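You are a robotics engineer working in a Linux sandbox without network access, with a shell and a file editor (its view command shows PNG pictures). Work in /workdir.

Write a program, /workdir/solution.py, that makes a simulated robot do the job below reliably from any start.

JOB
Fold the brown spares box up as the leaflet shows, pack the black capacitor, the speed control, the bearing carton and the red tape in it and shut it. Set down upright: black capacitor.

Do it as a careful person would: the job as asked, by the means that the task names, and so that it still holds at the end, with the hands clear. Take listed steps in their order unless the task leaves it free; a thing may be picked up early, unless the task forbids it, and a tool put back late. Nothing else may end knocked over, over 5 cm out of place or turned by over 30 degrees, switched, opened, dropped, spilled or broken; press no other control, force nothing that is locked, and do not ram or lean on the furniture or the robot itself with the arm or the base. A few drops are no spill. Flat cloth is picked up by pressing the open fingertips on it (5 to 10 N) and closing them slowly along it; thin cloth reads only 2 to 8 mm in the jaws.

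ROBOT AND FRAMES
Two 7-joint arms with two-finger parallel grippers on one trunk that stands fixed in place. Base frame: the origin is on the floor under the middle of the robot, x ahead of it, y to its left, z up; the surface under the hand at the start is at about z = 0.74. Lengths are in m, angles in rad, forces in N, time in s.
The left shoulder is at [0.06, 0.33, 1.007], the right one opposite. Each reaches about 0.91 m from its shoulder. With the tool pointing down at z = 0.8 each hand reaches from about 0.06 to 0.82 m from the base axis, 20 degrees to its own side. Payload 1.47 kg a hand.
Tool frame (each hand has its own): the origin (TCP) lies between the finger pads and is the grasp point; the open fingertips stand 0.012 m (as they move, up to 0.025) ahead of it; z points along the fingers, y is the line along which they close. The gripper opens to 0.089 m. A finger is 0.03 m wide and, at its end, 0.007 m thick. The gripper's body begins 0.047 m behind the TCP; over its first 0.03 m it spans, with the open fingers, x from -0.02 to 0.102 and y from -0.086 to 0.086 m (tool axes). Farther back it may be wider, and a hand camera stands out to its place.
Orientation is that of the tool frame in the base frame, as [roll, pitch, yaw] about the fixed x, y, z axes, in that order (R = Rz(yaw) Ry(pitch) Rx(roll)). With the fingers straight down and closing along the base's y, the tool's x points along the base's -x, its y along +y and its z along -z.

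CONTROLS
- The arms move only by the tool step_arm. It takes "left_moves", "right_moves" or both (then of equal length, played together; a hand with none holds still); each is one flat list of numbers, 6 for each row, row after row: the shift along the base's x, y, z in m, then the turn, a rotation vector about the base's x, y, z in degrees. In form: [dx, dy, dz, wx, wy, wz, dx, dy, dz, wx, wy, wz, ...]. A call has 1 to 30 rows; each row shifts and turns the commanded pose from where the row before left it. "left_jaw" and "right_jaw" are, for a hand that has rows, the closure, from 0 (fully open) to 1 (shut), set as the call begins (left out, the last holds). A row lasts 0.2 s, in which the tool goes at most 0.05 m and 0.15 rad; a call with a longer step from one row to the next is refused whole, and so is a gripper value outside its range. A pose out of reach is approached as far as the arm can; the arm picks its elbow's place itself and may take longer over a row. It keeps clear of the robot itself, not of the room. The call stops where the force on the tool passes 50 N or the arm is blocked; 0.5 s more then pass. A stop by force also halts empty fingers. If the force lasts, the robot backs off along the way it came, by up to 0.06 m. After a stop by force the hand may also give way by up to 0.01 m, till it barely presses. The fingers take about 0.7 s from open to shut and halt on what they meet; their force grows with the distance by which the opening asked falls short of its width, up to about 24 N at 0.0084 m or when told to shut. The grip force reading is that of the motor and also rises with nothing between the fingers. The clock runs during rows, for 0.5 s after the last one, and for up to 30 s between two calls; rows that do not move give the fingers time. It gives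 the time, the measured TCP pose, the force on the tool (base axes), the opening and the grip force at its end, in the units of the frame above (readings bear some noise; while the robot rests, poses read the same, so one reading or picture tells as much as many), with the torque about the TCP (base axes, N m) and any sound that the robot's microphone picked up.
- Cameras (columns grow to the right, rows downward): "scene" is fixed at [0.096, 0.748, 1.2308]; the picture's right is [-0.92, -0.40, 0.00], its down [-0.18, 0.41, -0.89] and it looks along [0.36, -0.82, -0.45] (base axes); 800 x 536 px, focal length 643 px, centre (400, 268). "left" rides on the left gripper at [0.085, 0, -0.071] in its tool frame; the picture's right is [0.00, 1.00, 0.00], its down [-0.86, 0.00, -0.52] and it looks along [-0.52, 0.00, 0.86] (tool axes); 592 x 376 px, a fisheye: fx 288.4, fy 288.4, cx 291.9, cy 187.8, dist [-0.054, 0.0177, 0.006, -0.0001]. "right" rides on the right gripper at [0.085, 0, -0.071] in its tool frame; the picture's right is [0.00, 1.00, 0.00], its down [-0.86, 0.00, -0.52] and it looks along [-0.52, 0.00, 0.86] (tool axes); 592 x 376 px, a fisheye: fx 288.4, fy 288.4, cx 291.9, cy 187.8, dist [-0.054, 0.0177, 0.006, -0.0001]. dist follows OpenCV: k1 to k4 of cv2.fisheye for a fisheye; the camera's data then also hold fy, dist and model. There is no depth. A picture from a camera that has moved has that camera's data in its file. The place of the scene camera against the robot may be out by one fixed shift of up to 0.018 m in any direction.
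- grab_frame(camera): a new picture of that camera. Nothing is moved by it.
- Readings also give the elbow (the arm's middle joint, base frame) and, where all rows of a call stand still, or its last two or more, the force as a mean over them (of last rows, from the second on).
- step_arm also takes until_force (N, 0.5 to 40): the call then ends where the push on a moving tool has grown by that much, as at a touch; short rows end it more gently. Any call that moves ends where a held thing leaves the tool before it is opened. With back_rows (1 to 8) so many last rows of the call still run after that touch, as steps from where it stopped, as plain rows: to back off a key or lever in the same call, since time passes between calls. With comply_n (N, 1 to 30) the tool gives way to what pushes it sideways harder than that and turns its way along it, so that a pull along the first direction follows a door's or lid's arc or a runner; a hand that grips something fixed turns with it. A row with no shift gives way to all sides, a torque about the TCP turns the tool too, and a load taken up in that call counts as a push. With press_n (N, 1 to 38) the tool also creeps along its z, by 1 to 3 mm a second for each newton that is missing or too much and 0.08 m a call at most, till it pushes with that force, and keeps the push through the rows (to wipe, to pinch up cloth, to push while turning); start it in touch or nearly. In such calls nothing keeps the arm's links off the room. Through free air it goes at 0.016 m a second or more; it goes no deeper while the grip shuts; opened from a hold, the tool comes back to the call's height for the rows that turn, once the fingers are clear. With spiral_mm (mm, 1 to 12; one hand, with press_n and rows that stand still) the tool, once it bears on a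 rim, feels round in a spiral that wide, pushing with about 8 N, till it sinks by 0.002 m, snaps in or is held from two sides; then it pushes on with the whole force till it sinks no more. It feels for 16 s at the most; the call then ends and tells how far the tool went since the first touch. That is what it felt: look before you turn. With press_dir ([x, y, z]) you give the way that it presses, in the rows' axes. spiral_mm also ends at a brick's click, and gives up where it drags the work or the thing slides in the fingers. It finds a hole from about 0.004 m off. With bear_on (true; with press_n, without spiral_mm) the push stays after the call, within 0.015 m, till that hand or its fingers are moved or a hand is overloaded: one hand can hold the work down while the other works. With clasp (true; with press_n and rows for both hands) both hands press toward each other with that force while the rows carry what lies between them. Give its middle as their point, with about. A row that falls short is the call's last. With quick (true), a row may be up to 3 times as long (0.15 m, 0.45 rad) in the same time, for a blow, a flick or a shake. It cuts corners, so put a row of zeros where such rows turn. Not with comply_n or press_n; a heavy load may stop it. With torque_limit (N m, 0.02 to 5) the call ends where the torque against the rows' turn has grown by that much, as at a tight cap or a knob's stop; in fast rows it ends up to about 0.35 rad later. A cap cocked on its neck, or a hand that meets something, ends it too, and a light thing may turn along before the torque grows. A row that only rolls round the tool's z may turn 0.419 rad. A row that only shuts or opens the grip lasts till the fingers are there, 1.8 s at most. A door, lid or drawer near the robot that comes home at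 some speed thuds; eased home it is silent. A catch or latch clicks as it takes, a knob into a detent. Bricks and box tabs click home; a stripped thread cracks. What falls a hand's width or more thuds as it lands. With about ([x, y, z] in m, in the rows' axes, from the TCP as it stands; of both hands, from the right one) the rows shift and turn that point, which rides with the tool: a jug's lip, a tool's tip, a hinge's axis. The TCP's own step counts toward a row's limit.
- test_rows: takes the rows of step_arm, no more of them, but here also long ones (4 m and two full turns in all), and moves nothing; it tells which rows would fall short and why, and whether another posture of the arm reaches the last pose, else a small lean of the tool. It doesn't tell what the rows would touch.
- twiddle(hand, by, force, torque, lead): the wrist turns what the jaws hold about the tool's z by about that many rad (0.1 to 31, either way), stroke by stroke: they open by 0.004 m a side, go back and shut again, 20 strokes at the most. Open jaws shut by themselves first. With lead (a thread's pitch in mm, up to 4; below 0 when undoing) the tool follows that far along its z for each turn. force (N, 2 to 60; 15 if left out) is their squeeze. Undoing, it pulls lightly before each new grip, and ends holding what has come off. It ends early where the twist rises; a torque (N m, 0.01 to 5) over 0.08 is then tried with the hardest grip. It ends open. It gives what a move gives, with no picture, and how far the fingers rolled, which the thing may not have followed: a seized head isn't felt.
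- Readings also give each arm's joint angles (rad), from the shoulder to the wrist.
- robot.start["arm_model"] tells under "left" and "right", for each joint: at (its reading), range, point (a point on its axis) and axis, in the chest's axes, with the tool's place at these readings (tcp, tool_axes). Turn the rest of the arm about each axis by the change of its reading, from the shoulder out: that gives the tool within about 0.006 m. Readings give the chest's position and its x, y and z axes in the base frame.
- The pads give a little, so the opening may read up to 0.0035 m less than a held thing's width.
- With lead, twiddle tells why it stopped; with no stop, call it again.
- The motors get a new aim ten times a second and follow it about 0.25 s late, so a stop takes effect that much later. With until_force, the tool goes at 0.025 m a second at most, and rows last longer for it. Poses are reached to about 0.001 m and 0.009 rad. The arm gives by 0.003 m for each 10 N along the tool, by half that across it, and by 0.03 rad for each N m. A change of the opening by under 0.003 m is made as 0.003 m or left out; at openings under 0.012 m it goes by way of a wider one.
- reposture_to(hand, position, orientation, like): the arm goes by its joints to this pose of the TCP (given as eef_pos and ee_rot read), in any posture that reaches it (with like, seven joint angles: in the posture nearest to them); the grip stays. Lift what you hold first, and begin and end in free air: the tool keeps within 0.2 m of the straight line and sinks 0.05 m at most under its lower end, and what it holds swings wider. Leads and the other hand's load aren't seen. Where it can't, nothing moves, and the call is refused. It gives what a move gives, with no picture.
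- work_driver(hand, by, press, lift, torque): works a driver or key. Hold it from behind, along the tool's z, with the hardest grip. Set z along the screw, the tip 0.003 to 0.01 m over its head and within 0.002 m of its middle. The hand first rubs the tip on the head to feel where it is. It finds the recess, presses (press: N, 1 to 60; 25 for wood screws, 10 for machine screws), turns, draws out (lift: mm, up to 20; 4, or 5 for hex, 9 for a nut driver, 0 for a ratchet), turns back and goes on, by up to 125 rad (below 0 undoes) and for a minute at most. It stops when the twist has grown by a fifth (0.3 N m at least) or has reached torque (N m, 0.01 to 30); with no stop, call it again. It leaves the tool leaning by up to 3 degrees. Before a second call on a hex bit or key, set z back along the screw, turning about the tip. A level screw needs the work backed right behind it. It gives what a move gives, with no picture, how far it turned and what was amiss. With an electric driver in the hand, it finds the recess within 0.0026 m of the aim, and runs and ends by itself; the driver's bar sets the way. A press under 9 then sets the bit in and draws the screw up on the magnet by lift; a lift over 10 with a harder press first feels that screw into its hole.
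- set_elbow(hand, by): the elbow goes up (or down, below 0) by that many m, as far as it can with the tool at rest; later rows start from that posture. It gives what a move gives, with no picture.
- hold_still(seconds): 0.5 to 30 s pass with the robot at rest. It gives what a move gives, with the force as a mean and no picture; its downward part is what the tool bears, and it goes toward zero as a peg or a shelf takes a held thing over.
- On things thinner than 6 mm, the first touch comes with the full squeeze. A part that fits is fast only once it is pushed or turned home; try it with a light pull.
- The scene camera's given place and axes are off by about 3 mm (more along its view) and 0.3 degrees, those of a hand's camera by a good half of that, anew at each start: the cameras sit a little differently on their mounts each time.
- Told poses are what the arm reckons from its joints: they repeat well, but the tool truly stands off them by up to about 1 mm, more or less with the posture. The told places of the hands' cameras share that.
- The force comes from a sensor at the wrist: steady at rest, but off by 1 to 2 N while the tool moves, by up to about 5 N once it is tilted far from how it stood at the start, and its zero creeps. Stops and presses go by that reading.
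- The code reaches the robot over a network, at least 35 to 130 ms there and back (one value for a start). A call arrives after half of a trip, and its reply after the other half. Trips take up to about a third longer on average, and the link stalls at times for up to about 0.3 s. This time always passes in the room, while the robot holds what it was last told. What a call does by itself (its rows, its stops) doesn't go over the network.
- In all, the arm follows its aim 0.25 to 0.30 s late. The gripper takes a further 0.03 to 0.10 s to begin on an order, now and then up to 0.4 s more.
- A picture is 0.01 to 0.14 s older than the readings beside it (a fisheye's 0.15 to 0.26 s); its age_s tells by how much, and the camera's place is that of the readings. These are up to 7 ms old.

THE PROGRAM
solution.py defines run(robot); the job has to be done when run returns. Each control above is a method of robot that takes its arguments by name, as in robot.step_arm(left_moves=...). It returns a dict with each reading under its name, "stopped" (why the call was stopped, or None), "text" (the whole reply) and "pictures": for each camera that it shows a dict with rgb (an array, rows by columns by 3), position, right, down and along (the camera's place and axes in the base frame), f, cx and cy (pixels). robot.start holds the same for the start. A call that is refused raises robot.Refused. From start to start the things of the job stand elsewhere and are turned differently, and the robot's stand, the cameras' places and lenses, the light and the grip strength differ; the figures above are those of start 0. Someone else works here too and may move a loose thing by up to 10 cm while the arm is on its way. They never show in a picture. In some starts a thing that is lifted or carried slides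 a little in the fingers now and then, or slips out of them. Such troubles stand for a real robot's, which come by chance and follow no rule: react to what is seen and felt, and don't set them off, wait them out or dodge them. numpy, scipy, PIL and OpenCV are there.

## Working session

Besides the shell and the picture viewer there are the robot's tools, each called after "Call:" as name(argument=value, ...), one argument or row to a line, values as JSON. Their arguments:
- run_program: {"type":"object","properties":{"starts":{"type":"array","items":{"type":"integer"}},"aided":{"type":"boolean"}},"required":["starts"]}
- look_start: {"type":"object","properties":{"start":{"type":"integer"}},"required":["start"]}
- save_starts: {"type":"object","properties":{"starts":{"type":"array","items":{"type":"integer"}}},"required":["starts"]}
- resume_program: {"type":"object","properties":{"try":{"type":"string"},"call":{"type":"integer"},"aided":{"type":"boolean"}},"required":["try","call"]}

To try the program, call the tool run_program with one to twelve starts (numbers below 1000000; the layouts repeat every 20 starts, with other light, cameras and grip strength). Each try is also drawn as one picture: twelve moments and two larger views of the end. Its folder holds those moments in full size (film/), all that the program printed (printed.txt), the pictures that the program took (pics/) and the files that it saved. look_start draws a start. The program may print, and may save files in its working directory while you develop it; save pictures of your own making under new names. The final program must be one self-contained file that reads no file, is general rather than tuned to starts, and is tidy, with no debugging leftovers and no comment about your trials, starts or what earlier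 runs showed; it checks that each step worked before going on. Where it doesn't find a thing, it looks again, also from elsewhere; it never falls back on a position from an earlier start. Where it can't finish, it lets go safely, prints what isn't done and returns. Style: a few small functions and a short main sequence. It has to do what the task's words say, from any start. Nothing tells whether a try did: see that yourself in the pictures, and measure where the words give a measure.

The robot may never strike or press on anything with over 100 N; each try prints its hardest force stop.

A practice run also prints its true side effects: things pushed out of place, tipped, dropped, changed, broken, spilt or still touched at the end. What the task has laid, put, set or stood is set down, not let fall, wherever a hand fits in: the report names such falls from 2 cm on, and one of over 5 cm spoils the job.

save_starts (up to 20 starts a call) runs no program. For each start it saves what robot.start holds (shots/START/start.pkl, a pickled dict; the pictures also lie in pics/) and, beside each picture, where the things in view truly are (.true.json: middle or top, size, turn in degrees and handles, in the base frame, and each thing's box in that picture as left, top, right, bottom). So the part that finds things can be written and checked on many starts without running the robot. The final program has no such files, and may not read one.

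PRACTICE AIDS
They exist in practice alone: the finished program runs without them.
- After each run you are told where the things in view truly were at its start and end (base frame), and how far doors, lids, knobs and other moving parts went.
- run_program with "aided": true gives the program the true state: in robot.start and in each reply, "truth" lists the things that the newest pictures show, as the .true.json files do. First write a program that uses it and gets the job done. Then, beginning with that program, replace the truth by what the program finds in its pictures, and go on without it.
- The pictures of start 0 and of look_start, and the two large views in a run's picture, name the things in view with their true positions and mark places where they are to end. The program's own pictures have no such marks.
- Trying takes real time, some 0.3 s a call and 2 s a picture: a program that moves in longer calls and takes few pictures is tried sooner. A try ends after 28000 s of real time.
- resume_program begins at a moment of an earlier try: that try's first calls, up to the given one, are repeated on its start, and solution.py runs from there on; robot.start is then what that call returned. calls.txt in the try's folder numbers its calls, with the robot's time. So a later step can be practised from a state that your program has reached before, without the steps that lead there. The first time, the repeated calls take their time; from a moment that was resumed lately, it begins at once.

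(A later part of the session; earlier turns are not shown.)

```bash
cd /workdir; ls; wc -l p/*
```

```text
__pycache__
ed.py
kin.py
lay.py
mall.sh
mk.sh
mk2.sh
mock.py
mont.py
p
pics
runs
scan1.py
scan2.py
scan3.py
shots
solution.py
src
start0
tile.py
tools.py
tr.sh
v
  237 p/a_motion.py
   86 p/b_model.py
  297 p/c_fold.py
   51 p/d_pack.py
   35 p/dev_t1.py
   20 p/dev_t2.py
   86 p/dev_truth.py
   53 p/e_main.py
  865 total
```

```bash
cd /workdir; cat p/a_motion.py p/b_model.py
```

```text
"""Fold the spares box, pack it and shut it.

Lengths are in mm and angles in degrees. A pose is a pair: the point where the shut fingertips
meet and the tool's axes, both in the base frame.
"""
import re
from contextlib import suppress

import cv2
import numpy as np
from scipy.spatial.transform import Rotation

X, Y, Z = np.eye(3)
V, U = np.eye(2)
TABLE = 740.0
TIP = 24.7
OPEN = 88.8


class Trouble(Exception):
    """A step has not gone as it should."""


# ---------------------------------------------------------------- geometry

def unit(vector):
    return np.asarray(vector, float) / np.linalg.norm(vector, axis=-1, keepdims=True)


def polar(angle):
    return np.array([np.cos(np.radians(angle)), np.sin(np.radians(angle))])


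def heading(vector):
    return np.degrees(np.arctan2(vector[1], vector[0]))


def wrap(angle, period=360):
    return (angle + period / 2) % period - period / 2


def rot(axis, angle):
    return Rotation.from_rotvec(unit(axis) * angle, degrees=True).as_matrix()


def lifted(pose, height):
    return pose[0] + height * Z, pose[1]


class Frame:
    """Level axes on the table: u along the given heading, v across it, z up."""

    def __init__(self, x, y, yaw, mirrored=False):
        self.origin, self.yaw = np.array([x, y, TABLE]), yaw
        u = np.r_[polar(yaw), 0]
        self.axes = np.c_[np.cross(u, Z) * (-1 if mirrored else 1), u, Z]

    def at(self, point):
        return self.origin + np.asarray(point, float) @ self.axes.T

    def of(self, point):
        return (point - self.origin) @ self.axes

    def tool(self, point, camera, lean=(0, 0), gap=0, face=(0, 0)):
        """The fingertips at a point, the hand's camera to one side, the wrist leaning toward v and u.

        With face, the point is meant for the spot that lies so far from the fingertips' middle.
        """
        z = -self.axes @ unit([*np.tan(np.radians(lean)), 1])
        x = self.axes[:, :2] @ camera
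        x = unit(x - Z * (x @ z) / z[2])
        y = np.cross(z, x)
        aside = np.linalg.norm(face) * np.sign(y @ self.axes[:, :2] @ face)
        drawn_back = np.interp(gap, [0, 22, 45, 67, 78, 89], [0, -0.7, 0.9, 5, 8.1, 12])
        return self.at(point) - y * aside + z * drawn_back, np.c_[x, y, z]

    def swung(self, pose, pivot, outward, angle):
        """A pose that rides on a panel, which folds up about a crease through the pivot."""
        turn, pivot = rot(np.cross(self.axes[:, :2] @ outward, Z), angle), self.at(pivot)
        return pivot + turn @ (pose[0] - pivot), turn @ pose[1]


# ---------------------------------------------------------------- moving

class Hand:
    def __init__(self, arms, name, shoulder):
        self.arms, self.name, self.shoulder = arms, name, np.array(shoulder, float)
        self.aim = self.pose

    def reading(self, what):
        return np.array(self.arms.reply[f"{self.name}_{what}"])

    @property
    def pose(self):
        axes = Rotation.from_euler("xyz", self.reading("ee_rot")).as_matrix()
        return self.reading("eef_pos") * 1e3 + axes[:, 2] * TIP, axes

    @property
    def force(self):
        return self.reading("contact_force")

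    @property
    def opening(self):
        return self.reading("opening") * 1e3

    def unfold(self, pose):
        """A pose as six numbers between which the wrist can turn without meeting its end stops."""
        point, axes = pose
        lean = np.cross(-Z, axes[:, 2])
        lean *= np.arccos(np.clip(-axes[2, 2], -1, 1)) / (np.linalg.norm(lean) + 1e-12)
        outward = heading(point[:2] - self.shoulder)
        roll = outward + wrap(heading(Rotation.from_rotvec(-lean).apply(axes[:, 0])) - outward)
        return np.r_[point, lean[:2], np.radians(roll)]

    def go(self, *poses, gap=None, **options):
        """Move on from the last commanded pose, so that a push is kept up."""
        if gap is not None:
            options[self.name + "_jaw"] = float(np.clip(1 - gap / OPEN, 0, 1))
        return self.arms.go({self: poses}, **options)

    def fly(self, *poses, gap=None):
        """Move quickly through free air."""
        self.go(*poses, gap=gap, step=45)
        self.aim = self.pose

    def reach(self, pose, gap=0, over=85):
        """Come down on a pose from a safe height over the table."""
        self.fly(lifted(pose, max(TABLE + over - pose[0][2], 10)), gap=gap)
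        self.go(pose, step=20)
        self.aim = self.pose

    def feel(self, *poses, newtons=4):
        """Move gently and tell whether something was touched on the way."""
        return not self.go(*poses, step=4, until_force=newtons)

    def jaws(self, gap):
        self.go(self.aim, gap=gap)

    def pinch(self, thinnest, thickest, what):
        self.jaws(0)
        if not thinnest <= self.opening <= thickest:
            raise Trouble(f"no hold on the {what}")

    def straighten(self, pose):
        """Take the arm's plain posture, elbow up, if it has drifted from that."""
        point, axes = pose
        swing = -np.sign(self.shoulder[1]) * np.radians(heading(point[:2] - self.shoulder))
        plain = np.array([swing, 0.2, 0, 2, 0, 1, swing])
        if np.abs(self.reading("joint angles") - plain)[[0, 2, 4, 6]].max() > 0.6:
            with suppress(self.arms.robot.Refused):
                self.arms.reply = self.arms.robot.reposture_to(
                    hand=self.name, position=((point - TIP * axes[:, 2]) / 1e3).tolist(),
                    orientation=Rotation.from_matrix(axes).as_euler("xyz").tolist(), like=plain.tolist())
        self.aim = self.pose

    def view(self, x, y):
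        """The pose, to this hand's side of (x, y), from which its camera looks down on that place."""
        y = min(y - 190, 40) if self.name == "right" else y + 150
        return Frame(np.clip(x, 470, 560), y, -90).tool([0, 0, 240], -V, (8, 0))

    def hold_down(self, pose, newtons):
        """Press the fingertips straight down on the card, making up for the arm's give."""
        self.reach(lifted(pose, 8))
        point, axes = pose
        zero = self.force
        give = 0.25 * unit(np.r_[self.shoulder - point[:2], 0]) - 0.55 * Z
        self.go(pose, (point + newtons * give, axes), step=4)
        for _ in range(3):
            push = self.force - zero
            if abs(push[2] - newtons) < 0.2 * newtons and np.hypot(*push[:2]) < 0.15 * newtons:
                break
            self.go((self.aim[0] + (newtons - push[2]) * give + 0.5 * np.r_[push[:2], 0], axes), step=4)


class Arms:
    def __init__(self, robot):
        self.robot, self.reply = robot, robot.hold_still(seconds=0.5)
        self.left, self.right = Hand(self, "left", (60, 330)), Hand(self, "right", (60, -330))

    def wait(self, seconds):
        self.reply = self.robot.hold_still(seconds=seconds)

    @staticmethod
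    def between(start, goal, step, turn=0.14):
        """Poses for each hand, a row apart, that lead from start to goal."""
        ends = {hand: (hand.unfold(start[hand]), hand.unfold(goal[hand])) for hand in goal}
        count = 1
        for a, b in ends.values():
            way, angle = np.linalg.norm((b - a)[:3]), np.linalg.norm((b - a)[3:5]) + abs(b[5] - a[5])
            count = max(count, int(np.ceil(max(way / step, (way + TIP * angle) / 48, angle / turn))))
        for share in np.arange(1, count + 1) / count:
            mixed = {hand: a + share * (b - a) for hand, (a, b) in ends.items()}
            yield {hand: (m[:3], Rotation.from_rotvec([*m[3:5], 0]).as_matrix() @ rot(Z, np.degrees(m[5])) @ rot(X, 180))
                   for hand, m in mixed.items()}

    def play(self, rows, options):
        moves = {}
        for hand in rows[0]:
            poses = [hand.aim] + [row[hand] for row in rows]
            moves[hand.name + "_moves"] = np.ravel([
                np.r_[(p1 - p0 - TIP * (r1 - r0)[:, 2]) / 1e3, Rotation.from_matrix(r1 @ r0.T).as_rotvec(degrees=True)]
                for (p0, r0), (p1, r1) in zip(poses, poses[1:])]).tolist()
        self.reply = self.robot.step_arm(**moves, **options)
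        for hand in rows[0]:
            cut_short = self.reply["stopped"] or "out of reach" in self.reply["text"]
            hand.aim = hand.pose if cut_short else rows[-1][hand]

    def go(self, ways, step=10, turn=0.14, squeezing=False, **options):
        """Lead each hand through its poses. False means that a touch ended the move, as asked."""
        rows = [{hand: hand.aim for hand in ways}]
        for goal in zip(*ways.values()):
            rows += self.between(rows[-1], dict(zip(ways, goal)), step, turn)
        rows = rows[1:]
        while rows:
            self.play(rows[:30], options)
            stopped = self.reply["stopped"]
            yielded = re.search(r"row (\d+) .*held thing left", self.reply["text"])
            short = re.search(r"out of reach.*?row (\d+)", self.reply["text"])
            if yielded and squeezing:
                rows = rows[int(yielded[1]) - 1:]
            elif stopped and "until_force" in options and not yielded:
                return False
            elif stopped:
                raise Trouble(stopped)
            elif short and any(np.linalg.norm(hand.pose[0] - pose[0]) > 12 for hand, pose in rows[int(short[1]) - 1].items()):
                raise Trouble("a pose is out of reach")
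            else:
                rows = rows[int(short[1]) if short else 30:]
            if rows and (yielded or short):
                rows[:1] = self.between({hand: hand.aim for hand in ways}, rows[0], 45)
        return True

    def withdraw(self, hands, x, y):
        """Lift the hands clear and take them to where their cameras look down on (x, y)."""
        self.go({hand: [lifted(hand.aim, max(TABLE + 130 - hand.aim[0][2], 0)), hand.view(x, y)] for hand in hands}, step=45)
        for hand in hands:
            hand.straighten(hand.aim)


# ---------------------------------------------------------------- the box and the spares

CARD = 2.6
BALANCE, DRAG = 60, 180  # the flat blank's centre of friction and how far its friction spreads
BACK_CREASE = (0, 81.6, CARD / 2)
SIDES = {"near": 1, "far": -1}
ENDS = {"front": -1, "back": 1}

# Length, width and height of each spare, and its place (v, u) in the box.
SPARES = {
    "speed control": ((45, 45, 36), (-42, 34)),
    "red tape": ((54, 54, 19), (42, 32)),
    "bearing carton": ((40, 40, 25), (-42, -26)),
    "black capacitor": ((47, 20, 32), (42, -29)),
}


def cut_blank():
    """Each panel's parent, a point on its crease, its direction from there and its outline.

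    All are given as (v, u) on the flat blank, with v toward the robot and u toward the lid.
    """
    def strip(parent, u0, half0, u1, half1):
        return parent, (0, u0), np.sign(u1) * U, [(-half0, u0), (-half1, u1), (half1, u1), (half0, u0)]

    panels = {
        "floor": strip(None, -81.3, 96.5, 81.6, 96.5),
        "front": strip("floor", -81.3, 97, -129.6, 97),
        "top": strip("front", -129.6, 95, -136.1, 95),
        "inner": strip("top", -136.1, 93, -181, 90.5),
        "back": strip("floor", 81.6, 97, 129.6, 97),
        "lid": strip("back", 129.6, 91.8, 282.6, 91.8),
        "flap": strip("lid", 282.6, 86, 323, 75),
    }
    ear = [(99, 78.2), (99, 136), (131.5, 136), (141.5, 116), (141.5, 78.2)]
    wing = [(91.8, 137.6), (100, 138.6), (107, 143.6), (116, 153.6), (125, 166.6), (131.5, 180.6), (131.5, 260.6), (91.8, 276.6)]
    for side, s in SIDES.items():
        panels[side] = "floor", (96.5 * s, 0), s * V, np.multiply([(96.5, -78), (143.5, -78), (143.5, 78), (96.5, 78)], (s, 1))
        panels[side + " wing"] = "lid", (91.8 * s, 0), s * V, np.multiply(wing, (s, 1))
        for end, e in ENDS.items():
            panels[f"{side} {end} ear"] = side, (0, 78.2 * e), e * U, np.multiply(ear, (s, e))
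    return panels


PANELS = cut_blank()


class Box:
    """What is known of the box: where it lies, how far each crease is folded, what is around it."""

    def __init__(self, arms, place, edge, board):
        self.place, self.edge, self.board = np.array(place, float), edge, board
        self.angles = dict.fromkeys(PANELS, 0.0)
        self.latched = False
        self.lid_side = 1 if polar(place[2])[1] < 0 else -1
        self.front_hand, self.lid_hand = (arms.left, arms.right)[::self.lid_side]

    @property
    def frame(self):
        return Frame(*self.place, mirrored=self.lid_side < 0)

    @property
    def rightward(self):
        """The box's frame with u to the robot's right, on whichever side the lid is."""
        return Frame(*self.place + (0, 0, 90 - 90 * self.lid_side))

    @property
    def overhang(self):
        """How far the flat near side stands out over the table's edge."""
        return self.edge - self.rightward.at([143.5, 25, 0])[0]

    @property
    def wanted_overhang(self):
        return np.clip((self.edge - 170) / 3, 20, 35)

    @property
    def work_place(self):
        x = max(self.edge + 102, 450)
        return x, max(self.board[:, 1].max() + 322 + 22 * self.lid_side, 500 - 0.6 * x)

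    @property
    def ease(self):
        """The lean toward the robot that the front hand needs to reach the front wall."""
        return np.clip((np.linalg.norm(self.frame.at([0, -40, 0])[:2] - self.front_hand.shoulder) - 690) / 3.2, 0, 24)
```

```bash
cd /workdir; cat p/c_fold.py
```

```text
# ---------------------------------------------------------------- folding the tray

def push_to_edge(arms, box):
    """One push on the blank's far edge, where it both squares the blank and brings it to the table's edge."""
    frame, hand = box.frame, arms.left
    distance = lambda spot: np.linalg.norm(frame.at([*spot, 0])[:2] - hand.shoulder)
    missing, askew = box.wanted_overhang - box.overhang, frame.axes[0, 1]

    def outcome(spot, travel):
        turn = travel * (spot[1] - BALANCE) / (DRAG ** 2 + (spot[1] - BALANCE) ** 2)
        return turn, (missing - travel + turn * (spot[1] - 25 * box.lid_side)) ** 2 + (90 * (askew - turn)) ** 2

    spots = [(-92, -160), (-80, 303)] + [(-143, u) for u in range(-100, 101, 10)] + [(-131.5, u) for u in (195, 220, 245)]
    pushes = [(spot, travel) for spot in spots if distance(spot) < 780 for travel in range(3, 80)]
    if not pushes:
        raise Trouble("the blank is out of reach")
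    (v, u), travel = min(pushes, key=lambda push: outcome(*push)[1])
    turn = -box.lid_side * np.degrees(outcome((v, u), travel)[0])
    point, axes = frame.tool([v - 7, u, 0], box.lid_side * U, (np.clip((distance((v, u)) - 630) / 6, 8, 25), 0), face=6 * V)
    arms.withdraw([arms.right], 480, -40)
    hand.reach((point + 9 * Z, axes))
    hand.feel((point - 8 * Z, axes), newtons=3)
    point[2] = hand.pose[0][2] + 0.2
    hand.go((point, axes), (point + (travel + 7) * rot(Z, turn / 2) @ frame.axes[:, 0], rot(Z, turn) @ axes), step=6)
    hand.go((hand.aim[0] + frame.axes @ [-3, 0, 6], hand.aim[1]))


def under_near_side(frame, v, z, lean=27):
    """The farther left the blank lies, the more the right hand leans away from under the left arm."""
    return frame.tool([v, 25, z], -U, (lean, np.clip(12 + frame.origin @ (-0.13, 0.25, 0), 0, 24)), face=-6 * V)


def get_under_near_side(hand, frame):
    hand.reach(under_near_side(frame, 151, 18))
    if hand.feel(under_near_side(frame, 151, -16), newtons=6):
        raise Trouble("no room under the near side")


def crease_far_side(arms, box):
    """Hold the far side flat and swing the rest of the blank up, so that its edge stands off the table."""
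    frame, hand = box.rightward, arms.right
    arms.left.hold_down(frame.tool([-122, 15, 6], -V, (-5, -27)), 22)
    get_under_near_side(hand, frame)
    arc = [under_near_side(frame, *(240 * polar(angle) + (-112, -17))) for angle in np.linspace(0, 47, 7)]
    hand.go(*arc, step=15)
    arms.wait(6)
    hand.go(*arc[::-1], under_near_side(frame, 151, -16), step=25)
    hand.fly(under_near_side(frame, 156, 40))


def fold_near_side(arms, box):
    """Fold the side well past upright and keep it there a while, as the card springs back."""
    frame, hand = box.rightward, arms.right
    hold_floor(arms, arms.left, frame)
    get_under_near_side(hand, frame)
    path = [(139, -15), (130, -2), (122, 9), (112, 18), (100, 27), (90, 33, 25), (78, 30, 20), (70, 22, 20), (67, 17, 20)]
    hand.go(*[under_near_side(frame, *point) for point in path], step=6)
    arms.wait(10)
    hand.go(under_near_side(frame, 85, 40, 20), under_near_side(frame, 120, 55, 20), step=15)


def pinch_near_side(hand, frame):
    """Take the near side between the fingers; gives the grip's pose in any frame."""
    grip = lambda frame: frame.tool([96.5, 0, 25], -U, (0, 20))
    hand.reach(grip(frame), gap=40)
    hand.pinch(1, 6, "near side")
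    return grip


def move_to_work_place(arms, box):
    """Slide the blank wholly onto the table, clear of the board and within reach of both hands."""
    grip = pinch_near_side(arms.right, box.rightward)
    arms.right.go(grip(Frame(*box.work_place, -90)), step=12)
    arms.right.jaws(40)


def hold_floor(arms, hand, frame):
    if hand is arms.right:
        hand.hold_down(frame.tool([50, 25, 9], V, (19, 14)), 25)
    else:
        hand.hold_down(frame.tool([-35, 5, 5], -V, (0, -27)), 25)


def fold_far_side(arms, box):
    frame, hand = box.rightward, arms.left
    behind = lambda v, z: frame.tool([v - 15, 0, z + 2.5], -V, (0, -25))
    hold_floor(arms, arms.right, frame)
    hand.reach(behind(-150, 4))
    path = [(-91.5 - 47 * polar(angle)[0], 47 * polar(angle)[1] - 14) for angle in (23, 35, 50, 70, 90)]
    hand.go(*[behind(*point) for point in path + [(-78, 30), (-70, 22), (-66, 15)]], step=5)
    arms.wait(10)
    hand.go(behind(-85, 40), behind(-115, 55), step=15)


def fold_ear(arms, box, side, end):
    """Sweep an ear inward with the back of one finger, then squeeze it flat against its side."""
    frame, end = box.rightward, end * box.lid_side
    hand, helper = (arms.right, arms.left) if side == end == 1 else (arms.left, arms.right)
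    lean = 10 if hand is arms.right else -22
    jaws = lambda v, u, gap=60: frame.tool([side * v, end * u, 18], -U, (0, lean), gap)
    hold_floor(arms, helper, frame)
    hand.reach(jaws(162, 137), gap=60)
    hand.go(jaws(136, 138), jaws(114, 132), jaws(97, 115), jaws(91, 92), jaws(92, 74), jaws(97, 61), step=12, squeezing=True)
    hand.go(jaws(97, 59, 8), gap=8, step=0.6, squeezing=True)
    hand.go(jaws(68, 59), gap=60, step=9, squeezing=True)
    hand.go(lifted(jaws(68, 64), 50), step=15, squeezing=True)


def get_under_front(box, frame):
    """Lift the tray by its near side so that a finger of the other hand fits under the front panels."""
    grip = pinch_near_side(box.lid_hand, frame)(frame)
    finger = lambda u, z: frame.tool([55, u, z], -V, (0, -45), face=6 * U)
    box.front_hand.reach(finger(-203, 12))
    box.lid_hand.go(lifted(grip, 32))
    box.front_hand.go(finger(-168, 12))
    box.lid_hand.go(lifted(grip, 6))
    box.lid_hand.jaws(40)
    box.lid_hand.fly(lifted(grip, 60))


def roll_front(arms, box):
    """Raise the front wall, roll its inner wall over the ears and squeeze the tabs into the slots."""
    frame, hand, ease = box.frame, box.front_hand, box.ease
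    rise = 15 * polar(ease)[1]
    finger = lambda out, z, lean, gap=0, v=0: frame.tool(
        [v, -81.5 - out, z + rise], -V, (ease * max(1 - lean / 25, 0), -lean), gap, (gap / 2 + 6) * U)
    jaws = lambda u, z, lean=0: frame.tool([0, u, z + rise], -V, (ease, -lean), 9)
    get_under_front(box, frame)
    box.lid_hand.hold_down(frame.tool([0, 45, 7], -V, (-10, 25)), 22)
    hand.go(*[finger(*86 * polar(angle), 45 - angle / 5, v=55 - 0.6 * angle) for angle in (15, 30, 45, 60, 75, 90)], step=8)
    hand.go(*[finger(*(39 * polar(angle) + (0, 50)), max(55 - angle / 3, 0)) for angle in range(105, 171, 13)],
            finger(-36, 33, 0), step=7)
    arms.wait(4)
    hand.go(finger(-32, 53, 0), step=6)
    hand.go(finger(-40, 54, 0, 40), gap=40)
    hand.go(finger(-42, 30, 0, 40), finger(-42, 15, 0, 40), step=5, squeezing=True)
    hand.go(jaws(-73, 6), gap=26, step=6, squeezing=True)
    hand.go(jaws(-77, 9), jaws(-82, 13, 8), gap=0, step=2, squeezing=True)
    for _ in range(4):
        if hand.opening > 13.5:
            hand.go(jaws(-76, 10), jaws(-86, 14, 10), step=2, squeezing=True)
    hand.go(jaws(-78, 12), gap=30, step=2, squeezing=True)
    hand.fly(jaws(-78, 65))
    hand.jaws(0)
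    hand.go(jaws(-75, 56), jaws(-75, 40), step=4)
    box.latched = "click" in arms.reply["text"]
    hand.go(jaws(-78, 65))


# ---------------------------------------------------------------- folding the lid

def pinch_front(box):
    """Take the front wall between the fingers; gives the grip's pose in any frame."""
    ease = box.ease
    grip = lambda frame: frame.tool([0, -78, 24], -V, (ease, 0), 9)
    box.front_hand.reach(grip(box.frame), gap=40)
    box.front_hand.pinch(6, 13, "front wall")
    return grip


def move_to_middle(arms, box):
    """Slide the tray to where both hands reach its sides, but keep room to the board."""
    x, y = max(box.edge + 108, 460), max(box.board[:, 1].max() + 195, 155)
    grip = pinch_front(box)
    box.front_hand.go(grip(Frame(x, y, 14 - 90 * box.lid_side, box.lid_side < 0)), turn=0.05)
    box.front_hand.jaws(40)


def behind_lid(frame, u, z, lean=45):
    return frame.tool([0, u, z], -V, (0, lean), face=-6 * U)


def raise_back(arms, box, angle):
    """Tip the tray forward to get a finger under the lid's end, and swing the back wall up by it."""
    frame, hand = box.frame, box.lid_hand
    length = 201 + 40 * max(polar(box.angles["flap"])[0], 0)
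    grip = lifted(pinch_front(box)(frame), -3)
    arc = [behind_lid(frame, *((length - 17) * polar(a) + (83, 1))) for a in np.linspace(20, angle, 7)]
    hand.reach(behind_lid(frame, length + 100, 50), over=130)
    box.front_hand.go(*[frame.swung(grip, (0, -82.6, 0), U, pitch) for pitch in (5, 11, 17)])
    hand.go(behind_lid(frame, length + 55, 50), step=15)
    arms.go({box.front_hand: [frame.swung(grip, (0, -82.6, 0), U, 8), grip], hand: arc[:2]})
    hand.go(*arc[2:], step=20)
    arms.wait(3)
    hand.go(*arc[::-1], behind_lid(frame, length + 105, 60), step=25)
    hand.fly(behind_lid(frame, length + 105, 220, 20))
    box.front_hand.go(lifted(grip, 3))
    box.front_hand.jaws(40)


def along_lid(frame, v, u, slant=0):
    """Fingers that lie in the plane of the flat lid and point toward the tray."""
    z, x = -frame.axes[:, :2] @ polar(90 - slant), -frame.axes[:, :2] @ polar(-slant)
    return frame.at([v, u, CARD / 2]), np.c_[x, np.cross(z, x), z]


def fold_wing(arms, box, side):
    """Turn a wing in, but not so far that it loses its spring: that is what keeps the lid shut."""
    frame, hand = box.frame, box.lid_hand

    def wing(angle, out=0, up=0):
        point, axes = frame.swung(along_lid(frame, side * 116, 247, 6 * (side > 0)), (side * 91.8, 0, CARD / 2), side * V, angle)
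        return frame.swung((point + frame.axes @ [side * out, up / 6, up], axes), BACK_CREASE, U, box.angles["back"])

    bent = box.angles["near wing" if side > 0 else "far wing"]
    pinch_front(box)
    hand.fly(wing(bent, 42, 100), wing(bent, 42), gap=60)
    hand.go(wing(bent), step=15)
    hand.pinch(1, 6, "wing")
    hand.go(*map(wing, np.linspace(bent, 76, 4)), step=15)
    hand.go(wing(55, 4), wing(40, 10, 45), wing(20, 10, 110), gap=60, step=25, squeezing=True)
    box.front_hand.jaws(40)


def fold_flap(arms, box):
    """Turn the flap in while laying the lid back on the table, then press it flat on the lid."""
    frame, hand, back = box.frame, box.lid_hand, box.angles["back"]
    flap = lambda u, angle, back: frame.swung(
        frame.swung(along_lid(frame, 0, u), (0, 282.6, CARD / 2), U, angle), BACK_CREASE, U, back)
    pad = lambda u, z: frame.tool([0, 282.6 + u, z], -V, gap=54, face=27 * U)
    bent = box.angles["flap"]
    pinch_front(box)
    hand.fly(lifted(flap(345, bent, back), 50), flap(345, bent, back), gap=60)
    hand.go(flap(300, bent, back), step=20)
    hand.pinch(1, 6, "flap")
    hand.go(*[flap(300, bent + (95 - bent) * share, back * (1 - share)) for share in np.linspace(0.2, 1, 5)], step=15)
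    hand.go(pad(0, 19), gap=54, step=14, squeezing=True)
    hand.go(pad(-8, 24), pad(-16, 24), pad(-25, 17), pad(-29, 8), pad(-30, 2), step=7, squeezing=True)
    arms.wait(3)
    hand.go(pad(-22, 30), pad(-5, 55), pad(10, 90), step=15, squeezing=True)
    box.front_hand.jaws(40)


# ---------------------------------------------------------------- shutting

def on_lid(back, lid, along, inward):
    """(u, z) of a point so far along the lid from its crease and so far off its plane."""
    return np.array(BACK_CREASE[1:]) + 48 * polar(back) + along * polar(back + lid) + inward * polar(back + lid + 90)


def crease_lid(arms, box):
    """Swing the lid half shut and let it back, after which it stands up by itself."""
    frame, hand = box.frame, box.lid_hand
    box.front_hand.hold_down(frame.tool([0, -84, 52], -U, (0, -15)), 15)
    arc = [behind_lid(frame, *(184 * polar(angle) + (83, 1))) for angle in (5, 18, 30, 45, 60, 75, 90)]
    arc += [behind_lid(frame, *on_lid(90, angle, 136, -1.5), 30) for angle in (15, 30, 40, 50)]
    hand.reach(behind_lid(frame, 298, 16), over=140)
    hand.go(*arc, step=20)
    arms.wait(8)
    hand.go(*arc[:2:-1], step=25)
    hand.fly(behind_lid(frame, 230, 240, 20))


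def tuck_wings(arms, box):
    """Press both wings in from the sides and lower the lid by them till they are between the walls."""
    frame, back, lid = box.frame, box.angles["back"], box.angles["lid"]
    hands = {arms.right: 1, arms.left: -1}

    def beside(side, u, z):
        return frame.tool([side * 165, u + 130 * side * box.lid_side, z], side * V, (8, 0))

    def clasp(*points, step):
        arms.go({hand: [frame.tool([side * (v + 15), *spot], side * V, (side * spread, lean)) for v, spot, spread, lean in points]
                 for hand, side in hands.items()}, step=step)

    start = on_lid(back, lid, 90, 6)
    for hand, side in hands.items():
        point, axes = beside(side, start[0], 175)
        hand.fly((hand.aim[0], axes), (point, axes), gap=0)
    clasp((140, start, -4, -15), step=40)
    clasp(*[(91 + 40 * polar(angle)[0], on_lid(back, lid, 90, 40 * polar(angle)[1] - 18), 2, -15) for angle in (35, 50, 70, 88)],
          (87, on_lid(back, lid, 90, 22), 8, -15), step=6)
    lowered = []
    for total in np.linspace(back + lid, 160, 9):
        upright = np.interp(total, [back + lid, 125], [back, 89])
        lowered.append((87, on_lid(upright, total - upright, 90, 22), 8, np.interp(total, [80, 160], [-15, -5])))
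    clasp(*lowered, step=10)
    clasp((112, lowered[-1][1], 4, -5), step=6)
    arms.go({hand: [beside(side, 0, 80)] for hand, side in hands.items()}, step=40)


def press_lid_shut(arms, box):
    """One finger guides the flap in behind the front wall while the other presses the lid home."""
    frame, hand = box.frame, box.lid_hand
    guide = lambda u: frame.tool([0, u - 14, 57], -U, (0, -22))
    top = lambda lid: frame.tool([0, *on_lid(90, lid, 108, -3.5)], -V, (0, 20))
    box.front_hand.reach(guide(-110), over=150)
    box.front_hand.go(guide(-68))
    hand.reach(top(box.angles["lid"] - 8), over=170)
    if hand.feel(top(70), top(80), newtons=14):
        raise Trouble("the flap catches")
    box.front_hand.go(guide(-120), step=25)
    hand.feel(top(96), newtons=9)
    arms.wait(10)
    hand.go(top(80))
```

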